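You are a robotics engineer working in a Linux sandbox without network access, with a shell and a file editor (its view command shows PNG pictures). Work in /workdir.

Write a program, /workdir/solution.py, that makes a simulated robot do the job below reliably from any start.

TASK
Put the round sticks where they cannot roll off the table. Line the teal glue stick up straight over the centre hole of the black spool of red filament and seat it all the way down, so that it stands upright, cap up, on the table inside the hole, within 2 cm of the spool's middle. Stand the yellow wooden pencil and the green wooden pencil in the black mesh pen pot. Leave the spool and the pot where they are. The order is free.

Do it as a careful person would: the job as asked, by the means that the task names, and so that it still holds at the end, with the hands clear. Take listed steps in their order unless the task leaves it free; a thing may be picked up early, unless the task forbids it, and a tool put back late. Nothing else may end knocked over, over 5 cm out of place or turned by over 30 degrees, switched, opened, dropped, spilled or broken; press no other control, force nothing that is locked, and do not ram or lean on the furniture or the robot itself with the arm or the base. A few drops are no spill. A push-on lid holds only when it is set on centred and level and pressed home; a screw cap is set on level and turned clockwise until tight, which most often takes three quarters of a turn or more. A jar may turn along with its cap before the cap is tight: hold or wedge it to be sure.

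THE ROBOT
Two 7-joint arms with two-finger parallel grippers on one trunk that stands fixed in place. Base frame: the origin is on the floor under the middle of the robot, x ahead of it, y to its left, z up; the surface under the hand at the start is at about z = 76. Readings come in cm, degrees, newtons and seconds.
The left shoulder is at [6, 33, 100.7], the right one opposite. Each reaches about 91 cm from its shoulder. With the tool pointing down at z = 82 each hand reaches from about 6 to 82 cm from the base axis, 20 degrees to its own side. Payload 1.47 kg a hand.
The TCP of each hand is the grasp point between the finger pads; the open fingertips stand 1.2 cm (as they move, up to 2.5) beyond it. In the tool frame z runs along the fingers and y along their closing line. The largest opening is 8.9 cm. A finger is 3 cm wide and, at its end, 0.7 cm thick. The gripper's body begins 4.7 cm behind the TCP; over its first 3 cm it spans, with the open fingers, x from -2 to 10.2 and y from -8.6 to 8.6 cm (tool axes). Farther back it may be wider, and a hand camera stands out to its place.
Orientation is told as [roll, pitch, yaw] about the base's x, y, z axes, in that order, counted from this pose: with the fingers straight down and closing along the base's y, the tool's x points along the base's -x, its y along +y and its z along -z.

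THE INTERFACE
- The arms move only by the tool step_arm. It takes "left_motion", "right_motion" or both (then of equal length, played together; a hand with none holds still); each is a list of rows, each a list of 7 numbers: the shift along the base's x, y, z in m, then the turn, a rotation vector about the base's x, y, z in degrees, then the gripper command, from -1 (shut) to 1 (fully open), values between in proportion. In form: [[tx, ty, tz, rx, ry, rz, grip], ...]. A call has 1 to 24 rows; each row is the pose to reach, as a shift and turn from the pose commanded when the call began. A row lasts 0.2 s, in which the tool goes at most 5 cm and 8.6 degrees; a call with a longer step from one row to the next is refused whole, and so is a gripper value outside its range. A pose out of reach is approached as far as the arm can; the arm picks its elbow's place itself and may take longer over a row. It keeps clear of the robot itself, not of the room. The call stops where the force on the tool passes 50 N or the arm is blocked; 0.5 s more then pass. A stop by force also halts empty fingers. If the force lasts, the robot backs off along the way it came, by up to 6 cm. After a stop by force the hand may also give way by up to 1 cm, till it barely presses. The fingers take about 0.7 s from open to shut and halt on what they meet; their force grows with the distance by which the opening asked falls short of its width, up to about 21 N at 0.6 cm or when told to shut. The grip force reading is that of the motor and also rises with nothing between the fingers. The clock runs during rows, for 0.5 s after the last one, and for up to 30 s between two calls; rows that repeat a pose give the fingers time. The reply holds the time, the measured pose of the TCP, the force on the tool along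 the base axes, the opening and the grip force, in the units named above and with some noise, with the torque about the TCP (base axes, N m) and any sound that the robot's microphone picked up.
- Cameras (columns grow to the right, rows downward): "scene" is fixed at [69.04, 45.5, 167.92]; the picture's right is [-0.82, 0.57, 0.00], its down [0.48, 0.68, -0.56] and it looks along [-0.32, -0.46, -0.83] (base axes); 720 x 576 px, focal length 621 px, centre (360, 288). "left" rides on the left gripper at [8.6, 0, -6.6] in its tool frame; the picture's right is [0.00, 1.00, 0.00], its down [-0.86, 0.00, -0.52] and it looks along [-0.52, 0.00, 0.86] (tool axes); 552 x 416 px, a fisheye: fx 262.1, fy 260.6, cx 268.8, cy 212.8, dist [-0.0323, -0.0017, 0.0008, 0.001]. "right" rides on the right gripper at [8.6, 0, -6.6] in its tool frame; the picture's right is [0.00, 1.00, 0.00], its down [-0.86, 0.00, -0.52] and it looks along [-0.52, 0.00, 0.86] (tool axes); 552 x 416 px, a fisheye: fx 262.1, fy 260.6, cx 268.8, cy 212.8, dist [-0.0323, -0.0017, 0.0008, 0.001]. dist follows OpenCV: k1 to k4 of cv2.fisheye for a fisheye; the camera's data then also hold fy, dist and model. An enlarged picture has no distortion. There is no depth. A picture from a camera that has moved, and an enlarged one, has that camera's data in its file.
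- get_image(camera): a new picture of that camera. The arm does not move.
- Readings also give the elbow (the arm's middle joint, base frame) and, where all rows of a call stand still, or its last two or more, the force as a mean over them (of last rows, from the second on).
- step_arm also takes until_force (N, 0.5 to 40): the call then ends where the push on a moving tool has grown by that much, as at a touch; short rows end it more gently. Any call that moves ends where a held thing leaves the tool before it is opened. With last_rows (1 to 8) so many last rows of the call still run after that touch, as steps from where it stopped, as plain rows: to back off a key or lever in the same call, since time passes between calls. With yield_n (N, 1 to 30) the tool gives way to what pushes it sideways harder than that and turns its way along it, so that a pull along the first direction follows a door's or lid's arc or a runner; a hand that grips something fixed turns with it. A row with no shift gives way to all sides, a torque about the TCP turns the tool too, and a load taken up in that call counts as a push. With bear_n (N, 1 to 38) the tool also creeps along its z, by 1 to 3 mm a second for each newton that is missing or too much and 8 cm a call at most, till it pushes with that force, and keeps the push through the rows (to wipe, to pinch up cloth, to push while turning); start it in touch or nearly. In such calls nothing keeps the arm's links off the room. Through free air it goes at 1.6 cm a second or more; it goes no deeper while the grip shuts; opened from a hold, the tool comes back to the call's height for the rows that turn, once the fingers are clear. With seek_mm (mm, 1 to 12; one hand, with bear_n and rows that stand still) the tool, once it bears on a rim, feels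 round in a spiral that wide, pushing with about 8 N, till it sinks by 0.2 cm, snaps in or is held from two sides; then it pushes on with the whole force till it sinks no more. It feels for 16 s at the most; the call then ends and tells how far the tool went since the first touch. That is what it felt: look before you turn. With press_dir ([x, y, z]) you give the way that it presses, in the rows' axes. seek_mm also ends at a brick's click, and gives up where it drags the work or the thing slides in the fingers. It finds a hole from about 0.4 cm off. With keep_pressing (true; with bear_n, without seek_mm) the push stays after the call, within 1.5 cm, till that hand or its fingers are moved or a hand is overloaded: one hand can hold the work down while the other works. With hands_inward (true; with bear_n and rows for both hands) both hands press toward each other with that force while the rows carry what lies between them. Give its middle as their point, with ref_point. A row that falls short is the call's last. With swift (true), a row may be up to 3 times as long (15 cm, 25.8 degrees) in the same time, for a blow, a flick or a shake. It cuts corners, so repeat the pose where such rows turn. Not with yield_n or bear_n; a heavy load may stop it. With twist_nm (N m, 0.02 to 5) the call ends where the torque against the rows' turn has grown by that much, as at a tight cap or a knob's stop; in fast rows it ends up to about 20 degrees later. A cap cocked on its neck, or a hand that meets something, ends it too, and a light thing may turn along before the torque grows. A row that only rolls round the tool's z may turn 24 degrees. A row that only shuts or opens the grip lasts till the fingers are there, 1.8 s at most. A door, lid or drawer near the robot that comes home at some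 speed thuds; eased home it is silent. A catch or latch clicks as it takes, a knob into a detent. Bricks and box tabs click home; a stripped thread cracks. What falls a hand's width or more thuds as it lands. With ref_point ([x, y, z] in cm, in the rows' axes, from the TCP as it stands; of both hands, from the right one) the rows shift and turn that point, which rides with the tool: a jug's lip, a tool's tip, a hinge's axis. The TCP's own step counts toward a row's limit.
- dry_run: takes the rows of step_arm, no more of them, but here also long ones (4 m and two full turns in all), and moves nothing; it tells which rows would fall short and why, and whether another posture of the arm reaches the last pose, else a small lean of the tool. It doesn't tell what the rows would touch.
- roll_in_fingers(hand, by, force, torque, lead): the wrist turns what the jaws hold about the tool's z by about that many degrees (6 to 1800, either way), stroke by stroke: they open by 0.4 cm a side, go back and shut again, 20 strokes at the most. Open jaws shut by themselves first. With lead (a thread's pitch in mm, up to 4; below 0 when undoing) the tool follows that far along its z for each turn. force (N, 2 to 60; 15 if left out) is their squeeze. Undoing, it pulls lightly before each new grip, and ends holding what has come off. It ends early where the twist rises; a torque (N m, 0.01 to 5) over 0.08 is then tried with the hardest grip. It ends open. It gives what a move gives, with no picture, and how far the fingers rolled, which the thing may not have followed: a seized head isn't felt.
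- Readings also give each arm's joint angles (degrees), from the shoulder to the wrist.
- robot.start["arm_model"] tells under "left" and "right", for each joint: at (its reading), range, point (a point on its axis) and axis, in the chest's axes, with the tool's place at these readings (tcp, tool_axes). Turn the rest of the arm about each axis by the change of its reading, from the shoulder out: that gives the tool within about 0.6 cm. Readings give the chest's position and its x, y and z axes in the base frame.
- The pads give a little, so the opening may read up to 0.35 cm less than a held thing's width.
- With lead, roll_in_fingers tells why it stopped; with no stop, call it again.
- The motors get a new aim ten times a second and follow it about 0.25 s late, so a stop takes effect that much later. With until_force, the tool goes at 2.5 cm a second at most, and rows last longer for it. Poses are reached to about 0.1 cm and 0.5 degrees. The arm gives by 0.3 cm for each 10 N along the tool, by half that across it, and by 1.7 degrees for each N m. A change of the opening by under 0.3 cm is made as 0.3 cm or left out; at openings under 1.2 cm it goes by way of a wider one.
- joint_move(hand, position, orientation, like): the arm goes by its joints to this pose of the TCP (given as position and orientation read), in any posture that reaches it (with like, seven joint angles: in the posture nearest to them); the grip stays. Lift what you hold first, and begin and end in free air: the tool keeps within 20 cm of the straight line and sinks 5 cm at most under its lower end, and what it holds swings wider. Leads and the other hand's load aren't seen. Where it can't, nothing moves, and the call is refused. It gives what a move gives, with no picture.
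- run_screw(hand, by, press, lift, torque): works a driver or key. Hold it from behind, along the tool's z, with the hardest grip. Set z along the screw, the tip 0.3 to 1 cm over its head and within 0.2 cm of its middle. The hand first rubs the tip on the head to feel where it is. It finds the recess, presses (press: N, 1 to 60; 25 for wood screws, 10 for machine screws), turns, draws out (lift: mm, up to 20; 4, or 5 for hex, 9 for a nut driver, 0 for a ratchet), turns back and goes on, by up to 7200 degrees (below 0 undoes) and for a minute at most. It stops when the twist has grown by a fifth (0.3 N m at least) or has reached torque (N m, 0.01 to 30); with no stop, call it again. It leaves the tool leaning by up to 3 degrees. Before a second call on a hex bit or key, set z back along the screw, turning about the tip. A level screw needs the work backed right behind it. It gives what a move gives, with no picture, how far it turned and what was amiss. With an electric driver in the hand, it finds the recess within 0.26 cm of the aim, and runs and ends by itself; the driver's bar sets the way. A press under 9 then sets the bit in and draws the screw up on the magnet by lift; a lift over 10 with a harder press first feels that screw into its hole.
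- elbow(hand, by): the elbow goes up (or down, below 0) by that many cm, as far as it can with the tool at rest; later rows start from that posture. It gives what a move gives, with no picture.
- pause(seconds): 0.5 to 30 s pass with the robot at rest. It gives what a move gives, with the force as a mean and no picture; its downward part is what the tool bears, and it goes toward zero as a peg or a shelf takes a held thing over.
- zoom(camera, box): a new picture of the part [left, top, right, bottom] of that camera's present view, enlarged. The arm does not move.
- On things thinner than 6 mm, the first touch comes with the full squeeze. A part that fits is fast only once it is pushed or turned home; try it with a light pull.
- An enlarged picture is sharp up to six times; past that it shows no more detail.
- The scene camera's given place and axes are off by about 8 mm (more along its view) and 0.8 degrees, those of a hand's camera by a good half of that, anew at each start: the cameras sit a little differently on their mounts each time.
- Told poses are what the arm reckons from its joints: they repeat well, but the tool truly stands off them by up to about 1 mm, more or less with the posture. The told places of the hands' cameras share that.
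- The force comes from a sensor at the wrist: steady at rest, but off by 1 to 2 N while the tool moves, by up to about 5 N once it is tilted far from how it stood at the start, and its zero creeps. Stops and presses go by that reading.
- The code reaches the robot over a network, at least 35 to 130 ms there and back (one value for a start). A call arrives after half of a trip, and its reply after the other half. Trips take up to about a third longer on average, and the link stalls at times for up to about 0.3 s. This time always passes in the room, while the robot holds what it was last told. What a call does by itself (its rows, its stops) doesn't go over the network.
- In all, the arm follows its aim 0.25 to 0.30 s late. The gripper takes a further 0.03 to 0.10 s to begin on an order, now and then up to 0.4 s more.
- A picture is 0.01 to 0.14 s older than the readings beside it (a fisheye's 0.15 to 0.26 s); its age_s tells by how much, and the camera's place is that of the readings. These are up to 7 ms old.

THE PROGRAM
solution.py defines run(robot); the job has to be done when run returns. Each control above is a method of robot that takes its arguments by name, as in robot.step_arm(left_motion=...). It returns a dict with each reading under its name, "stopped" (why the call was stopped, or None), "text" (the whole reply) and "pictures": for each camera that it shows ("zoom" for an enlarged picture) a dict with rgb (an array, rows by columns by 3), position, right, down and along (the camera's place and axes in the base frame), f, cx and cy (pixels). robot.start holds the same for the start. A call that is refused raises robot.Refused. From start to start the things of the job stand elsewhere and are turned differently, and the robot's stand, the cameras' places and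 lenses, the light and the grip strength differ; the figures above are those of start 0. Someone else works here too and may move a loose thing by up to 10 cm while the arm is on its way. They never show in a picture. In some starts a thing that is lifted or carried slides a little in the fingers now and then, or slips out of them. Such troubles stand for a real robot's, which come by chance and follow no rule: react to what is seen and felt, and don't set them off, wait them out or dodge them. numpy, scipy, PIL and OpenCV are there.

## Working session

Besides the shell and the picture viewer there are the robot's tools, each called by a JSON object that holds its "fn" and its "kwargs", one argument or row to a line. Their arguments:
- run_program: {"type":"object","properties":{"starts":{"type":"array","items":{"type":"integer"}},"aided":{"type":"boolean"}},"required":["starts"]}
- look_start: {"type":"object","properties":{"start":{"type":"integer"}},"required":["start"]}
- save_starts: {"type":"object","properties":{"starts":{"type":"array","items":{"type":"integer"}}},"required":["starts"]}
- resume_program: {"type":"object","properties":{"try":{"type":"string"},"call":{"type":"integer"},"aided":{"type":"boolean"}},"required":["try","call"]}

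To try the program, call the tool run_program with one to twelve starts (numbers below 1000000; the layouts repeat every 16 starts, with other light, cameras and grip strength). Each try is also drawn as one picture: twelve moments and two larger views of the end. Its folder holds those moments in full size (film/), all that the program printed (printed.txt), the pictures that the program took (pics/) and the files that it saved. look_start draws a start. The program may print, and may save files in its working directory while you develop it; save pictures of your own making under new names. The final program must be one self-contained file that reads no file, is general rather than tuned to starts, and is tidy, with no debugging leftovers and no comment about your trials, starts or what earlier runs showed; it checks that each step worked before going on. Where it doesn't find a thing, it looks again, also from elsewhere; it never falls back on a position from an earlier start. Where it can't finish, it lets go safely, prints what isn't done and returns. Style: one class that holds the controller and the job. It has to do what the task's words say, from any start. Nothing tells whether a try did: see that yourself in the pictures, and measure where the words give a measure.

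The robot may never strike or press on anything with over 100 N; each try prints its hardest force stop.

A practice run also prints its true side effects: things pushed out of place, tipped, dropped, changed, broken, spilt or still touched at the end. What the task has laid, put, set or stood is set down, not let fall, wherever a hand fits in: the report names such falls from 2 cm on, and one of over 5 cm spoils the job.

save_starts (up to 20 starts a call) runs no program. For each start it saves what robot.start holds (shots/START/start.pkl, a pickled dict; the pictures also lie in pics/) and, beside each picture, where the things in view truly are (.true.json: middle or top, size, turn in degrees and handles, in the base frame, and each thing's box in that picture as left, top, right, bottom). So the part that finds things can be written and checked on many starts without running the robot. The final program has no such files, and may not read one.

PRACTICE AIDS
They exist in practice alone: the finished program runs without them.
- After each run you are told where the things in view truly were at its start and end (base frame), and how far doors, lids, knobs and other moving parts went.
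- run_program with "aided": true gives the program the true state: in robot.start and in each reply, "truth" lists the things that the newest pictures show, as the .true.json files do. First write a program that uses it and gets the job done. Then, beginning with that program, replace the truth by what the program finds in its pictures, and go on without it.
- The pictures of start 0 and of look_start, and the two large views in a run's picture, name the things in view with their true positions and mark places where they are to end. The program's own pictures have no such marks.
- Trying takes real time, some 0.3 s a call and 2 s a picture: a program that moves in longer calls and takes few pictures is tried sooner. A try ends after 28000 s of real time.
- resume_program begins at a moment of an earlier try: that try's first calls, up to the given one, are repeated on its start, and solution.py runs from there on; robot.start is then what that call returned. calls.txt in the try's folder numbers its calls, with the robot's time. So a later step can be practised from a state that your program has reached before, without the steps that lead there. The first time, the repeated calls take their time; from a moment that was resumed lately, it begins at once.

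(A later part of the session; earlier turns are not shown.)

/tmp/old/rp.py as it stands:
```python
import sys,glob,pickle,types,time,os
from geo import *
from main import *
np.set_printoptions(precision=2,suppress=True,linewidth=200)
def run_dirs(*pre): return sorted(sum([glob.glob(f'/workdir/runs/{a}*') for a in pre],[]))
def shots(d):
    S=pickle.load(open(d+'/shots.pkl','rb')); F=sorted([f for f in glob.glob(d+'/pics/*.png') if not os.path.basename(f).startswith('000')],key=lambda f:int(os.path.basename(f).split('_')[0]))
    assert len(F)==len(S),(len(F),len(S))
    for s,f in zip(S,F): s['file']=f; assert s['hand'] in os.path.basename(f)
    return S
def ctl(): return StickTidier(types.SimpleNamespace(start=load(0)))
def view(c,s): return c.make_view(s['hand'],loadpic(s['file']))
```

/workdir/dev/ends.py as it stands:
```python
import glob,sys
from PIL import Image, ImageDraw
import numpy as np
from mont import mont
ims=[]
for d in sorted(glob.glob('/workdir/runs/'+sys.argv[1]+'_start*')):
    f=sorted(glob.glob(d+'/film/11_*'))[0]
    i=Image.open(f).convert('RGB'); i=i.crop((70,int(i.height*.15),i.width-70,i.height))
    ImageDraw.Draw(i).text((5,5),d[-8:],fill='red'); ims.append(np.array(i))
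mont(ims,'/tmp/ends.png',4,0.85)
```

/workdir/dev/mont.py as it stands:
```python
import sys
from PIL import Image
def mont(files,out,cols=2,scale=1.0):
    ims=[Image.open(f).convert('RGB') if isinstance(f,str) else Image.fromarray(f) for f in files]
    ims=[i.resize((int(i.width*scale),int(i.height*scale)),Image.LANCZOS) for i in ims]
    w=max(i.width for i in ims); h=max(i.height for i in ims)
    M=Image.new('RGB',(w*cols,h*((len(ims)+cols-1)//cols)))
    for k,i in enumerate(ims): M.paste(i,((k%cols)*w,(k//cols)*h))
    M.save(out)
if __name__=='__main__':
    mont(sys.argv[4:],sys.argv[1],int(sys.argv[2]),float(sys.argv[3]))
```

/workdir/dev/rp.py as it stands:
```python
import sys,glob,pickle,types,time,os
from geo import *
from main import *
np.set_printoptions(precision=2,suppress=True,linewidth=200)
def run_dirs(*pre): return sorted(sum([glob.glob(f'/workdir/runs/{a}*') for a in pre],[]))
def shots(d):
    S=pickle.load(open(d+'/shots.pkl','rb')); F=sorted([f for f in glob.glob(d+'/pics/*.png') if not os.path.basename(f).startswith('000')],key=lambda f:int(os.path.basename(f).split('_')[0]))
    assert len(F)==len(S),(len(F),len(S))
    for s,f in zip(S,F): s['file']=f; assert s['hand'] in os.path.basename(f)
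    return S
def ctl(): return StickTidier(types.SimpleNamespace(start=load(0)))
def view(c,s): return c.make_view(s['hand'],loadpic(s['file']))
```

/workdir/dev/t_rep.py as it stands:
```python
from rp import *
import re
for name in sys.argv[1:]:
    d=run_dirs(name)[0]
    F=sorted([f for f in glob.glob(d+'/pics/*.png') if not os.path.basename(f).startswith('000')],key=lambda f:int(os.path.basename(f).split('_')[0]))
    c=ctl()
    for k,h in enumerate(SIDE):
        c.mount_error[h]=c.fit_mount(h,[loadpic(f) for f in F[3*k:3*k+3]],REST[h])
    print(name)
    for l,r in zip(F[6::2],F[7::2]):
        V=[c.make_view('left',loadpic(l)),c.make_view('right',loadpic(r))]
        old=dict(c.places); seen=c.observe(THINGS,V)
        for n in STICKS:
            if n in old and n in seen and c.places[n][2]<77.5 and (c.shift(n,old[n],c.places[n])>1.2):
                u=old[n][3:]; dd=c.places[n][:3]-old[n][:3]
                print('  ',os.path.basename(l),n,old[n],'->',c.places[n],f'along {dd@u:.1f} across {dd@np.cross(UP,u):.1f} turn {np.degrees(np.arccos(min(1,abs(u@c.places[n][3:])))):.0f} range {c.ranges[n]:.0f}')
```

View /tmp/m.png

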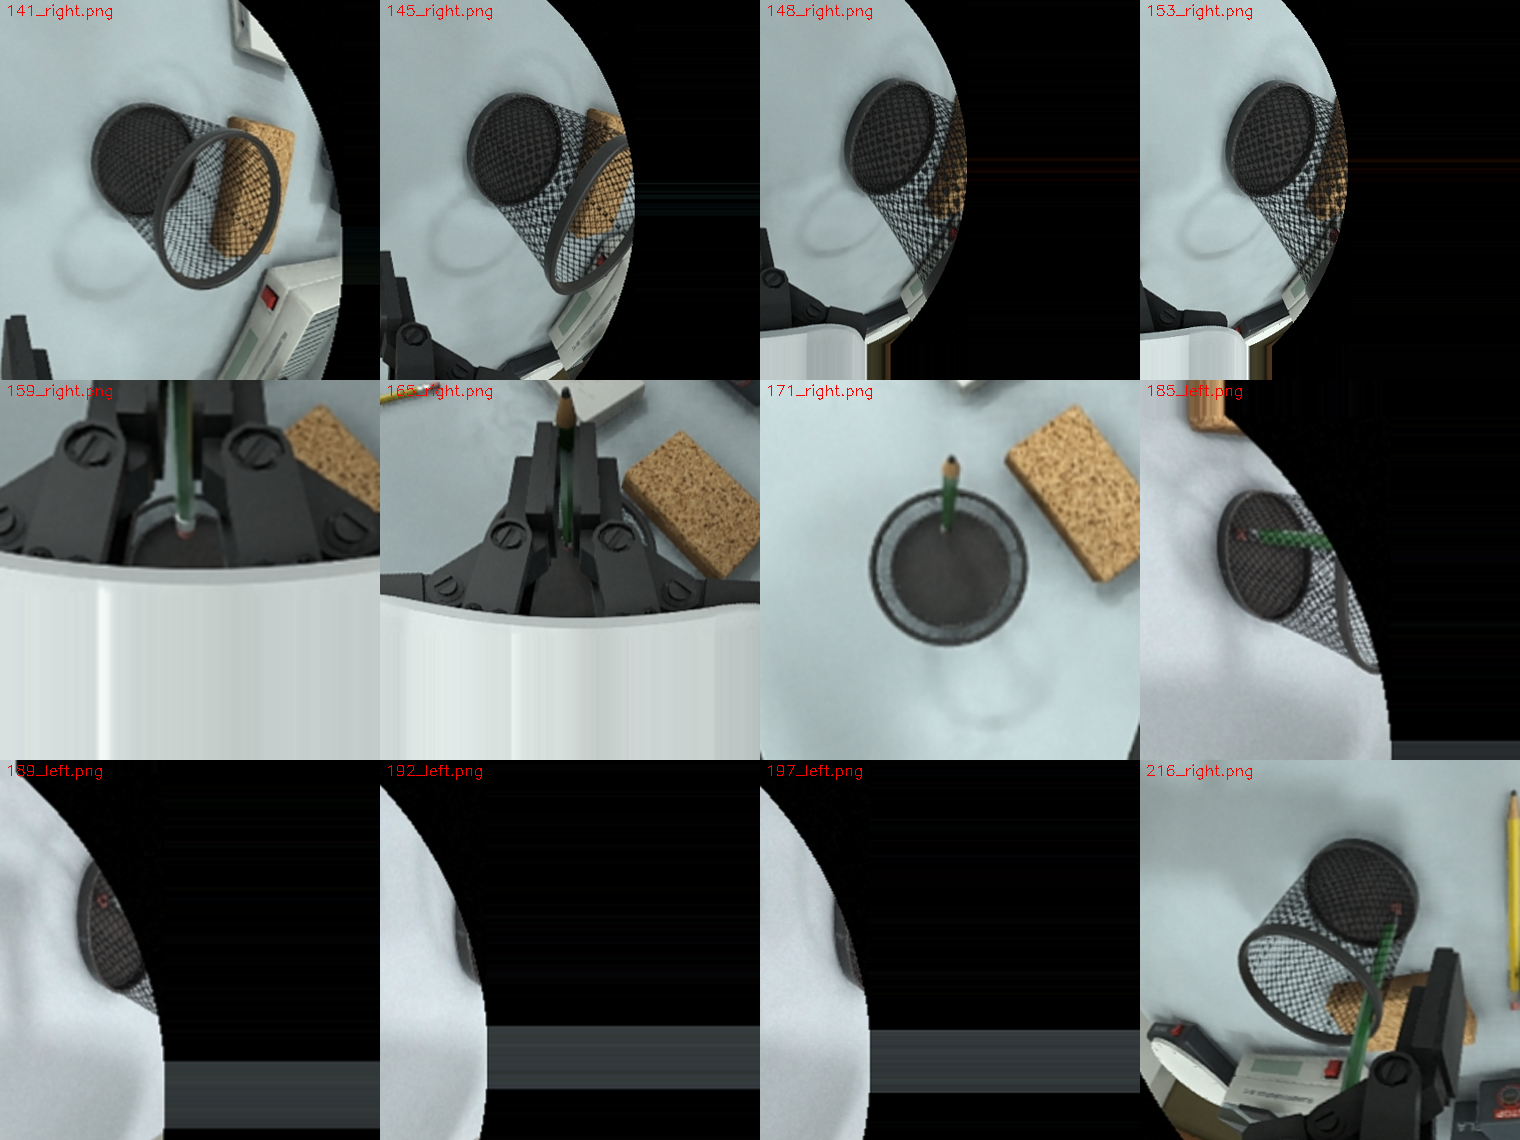

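View /workdir/runs/030_start2000/film.png

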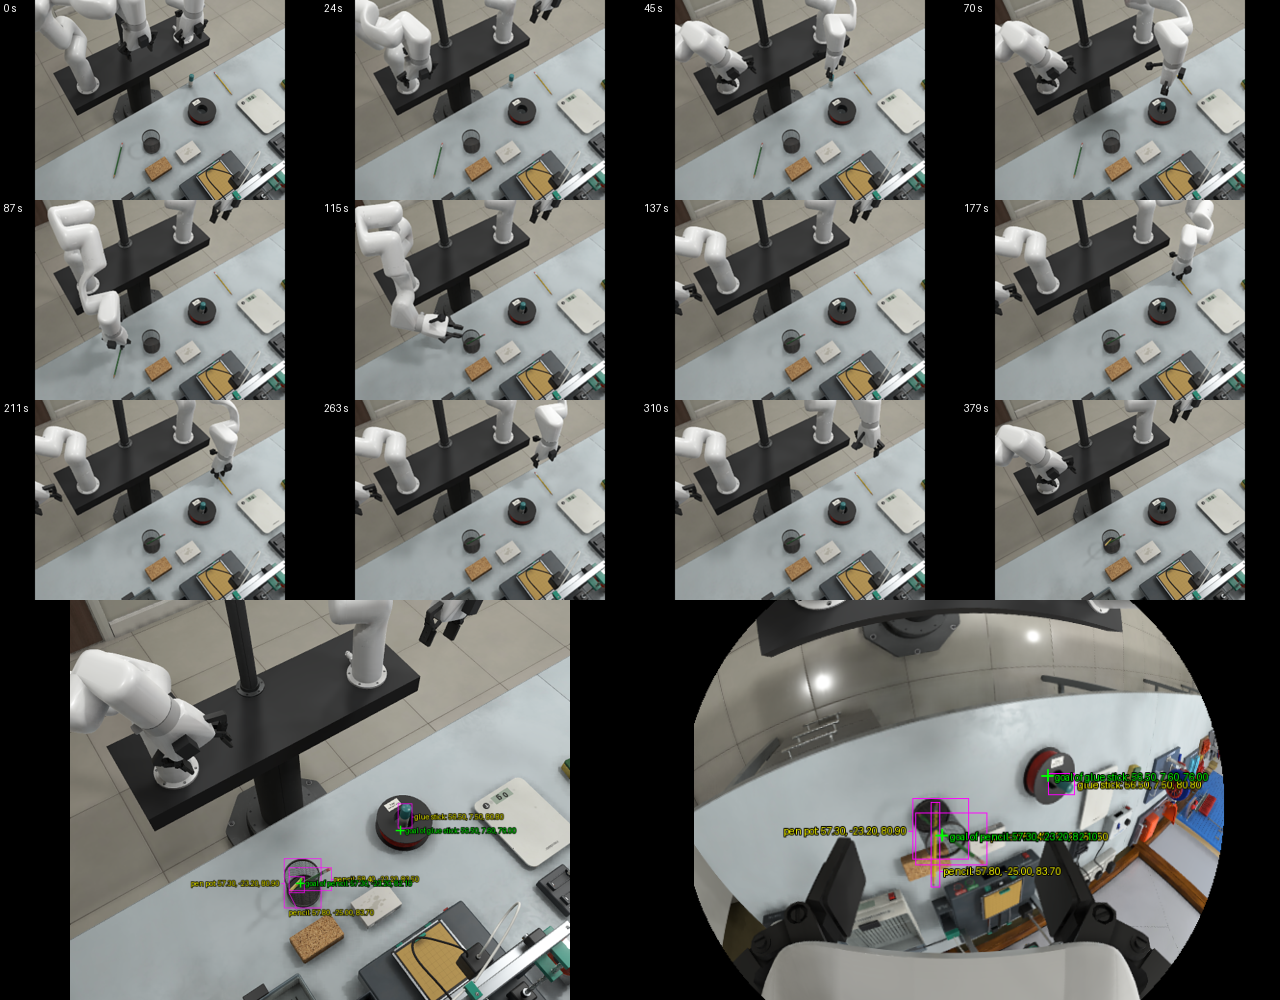

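```bash
cd /workdir/dev; for s in 030_start2000 030_start137 030_start141 030_start143 030_start2002 030_start2003; do python3 t_rep.py $s > /tmp/rep_$s.txt 2>&1 & done; wait; cat /tmp/rep_030*.txt | awk '/^030/ || /along/' | sed 's/\[[^]]*\] -> //' | cut -c1-150
```

```text
030_start137
   086_left.png yellow pencil [43.91 13.97 76.38  0.67  0.74  0.  ] along -5.3 across -7.4 turn 3 range 16
   116_left.png yellow pencil [45.17 15.42 76.38  0.66  0.75  0.  ] along 1.5 across -0.1 turn 1 range 19
   171_left.png green pencil [ 45.72 -46.06  76.38   0.27   0.96   0.  ] along -1.4 across -0.0 turn 1 range 18
030_start141
   137_left.png green pencil [ 46.76 -33.56  76.38   0.62  -0.79   0.  ] along 2.1 across -7.4 turn 2 range 18
030_start143
   084_left.png green pencil [ 48.51 -25.02  76.38   0.59  -0.8    0.  ] along -2.8 across 8.0 turn 2 range 17
   113_left.png green pencil [ 47.92 -23.93  76.38   0.59  -0.81   0.  ] along -1.6 across 0.0 turn 0 range 19
   185_left.png yellow pencil [62.02 -6.25 76.38  0.91 -0.42  0.  ] along 21.8 across -24.9 turn 21 range 26
030_start2000
   090_left.png green pencil [ 55.88 -41.35  76.38   0.74  -0.67   0.  ] along 1.2 across 0.0 turn 0 range 19
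   136_left.png yellow pencil [50.23 28.87 76.38  0.99 -0.12  0.  ] along 1.2 across 0.1 turn 0 range 18
   157_left.png yellow pencil [49.   28.83 76.38  0.99 -0.11  0.  ] along -1.2 across -0.2 turn 1 range 48
   177_left.png yellow pencil [50.56 28.75 76.38  0.99 -0.13  0.  ] along 1.3 across 0.0 turn 1 range 18
   197_left.png yellow pencil [49.16 28.94 76.38  0.99 -0.12  0.  ] along -1.4 across -0.0 turn 1 range 48
   259_left.png yellow pencil [44.03 29.87 76.38  0.99 -0.11  0.  ] along -5.2 across 0.1 turn 0 range 21
030_start2002
   090_left.png yellow pencil [42.44 -6.71 76.38  0.96 -0.27  0.  ] along -1.2 across -6.1 turn 23 range 20
   160_left.png green pencil [ 54.33 -35.87  76.38   0.35  -0.94   0.  ] along -1.4 across -0.1 turn 1 range 25
   172_left.png green pencil [ 55.28 -37.54  76.38   0.34  -0.94   0.  ] along 1.8 across 0.3 turn 0 range 19
030_start2003
   085_left.png green pencil [ 36.25 -11.13  76.38   0.58  -0.81   0.  ] along -6.8 across -8.2 turn 86 range 15
   114_left.png green pencil [ 37.44 -12.63  76.38   0.59  -0.81   0.  ] along 1.7 across 0.0 turn 1 range 19
```

```bash
cd /workdir/dev; python3 ends.py 030; cd ..; cmp solution.py dev/main.py && for d in runs/028_* runs/029_* runs/030_*; do cmp -s solution.py $d/solution.py || echo differs $d; done; echo checked; grep -nE "open\(|pickle|truth|imwrite|trial[^s]|debug|TODO|start [0-9]" solution.py; grep -n "^class \|^def \|^import\|^from\|print(" solution.py; awk 'length>120' solution.py | wc -l; grep -l "left the tool" runs/02[89]_*/printed.txt runs/030_*/printed.txt | wc -l; cat runs/02[89]_*/printed.txt runs/030_*/printed.txt | grep -c "left the tool"; grep -l "not where it was" runs/02[89]_*/printed.txt runs/030_*/printed.txt | wc -l; grep -l "Not done" runs/02[89]_*/printed.txt runs/030_*/printed.txt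 | wc -l
```

```text
checked
8:import contextlib
9:import itertools
11:import cv2
12:import numpy as np
13:from scipy.spatial.transform import Rotation
60:class StickTidier:
945:                    print(f"Looking for the {name}: {trouble}")
1080:            print(f"Setting the {self.load['name']} down: {trouble}")
1128:                print(f"The {name}: {trouble}")
1134:                print(f"Not done: the {name} does not stand in the {spec['holder']}.")
1137:def run(robot):
0
8
10
15
0
```

View /tmp/ends.png

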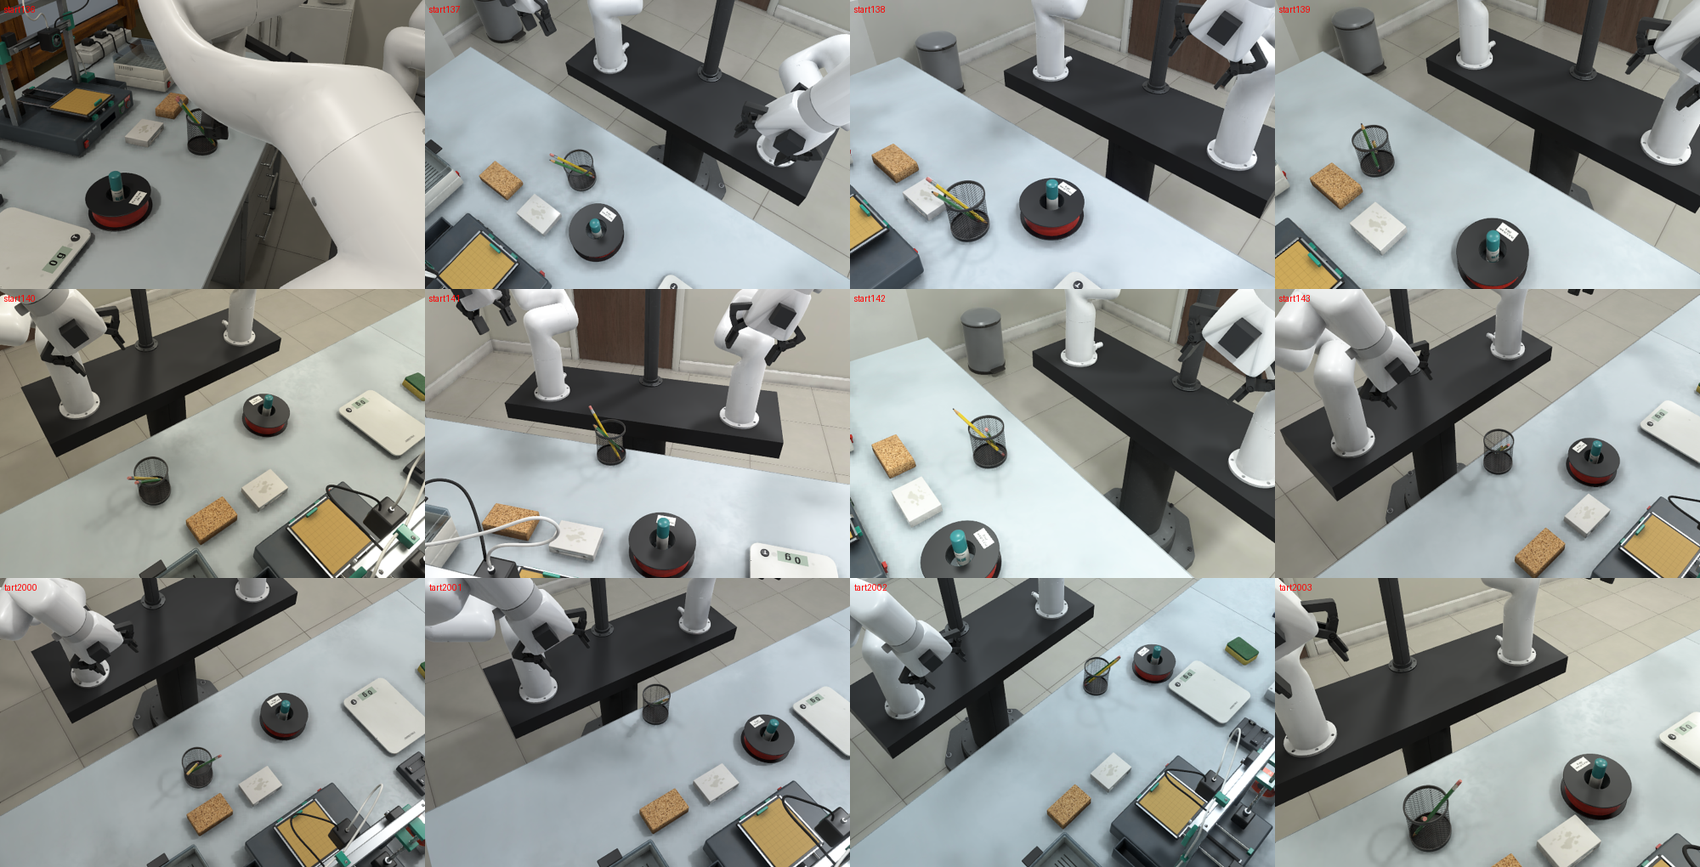

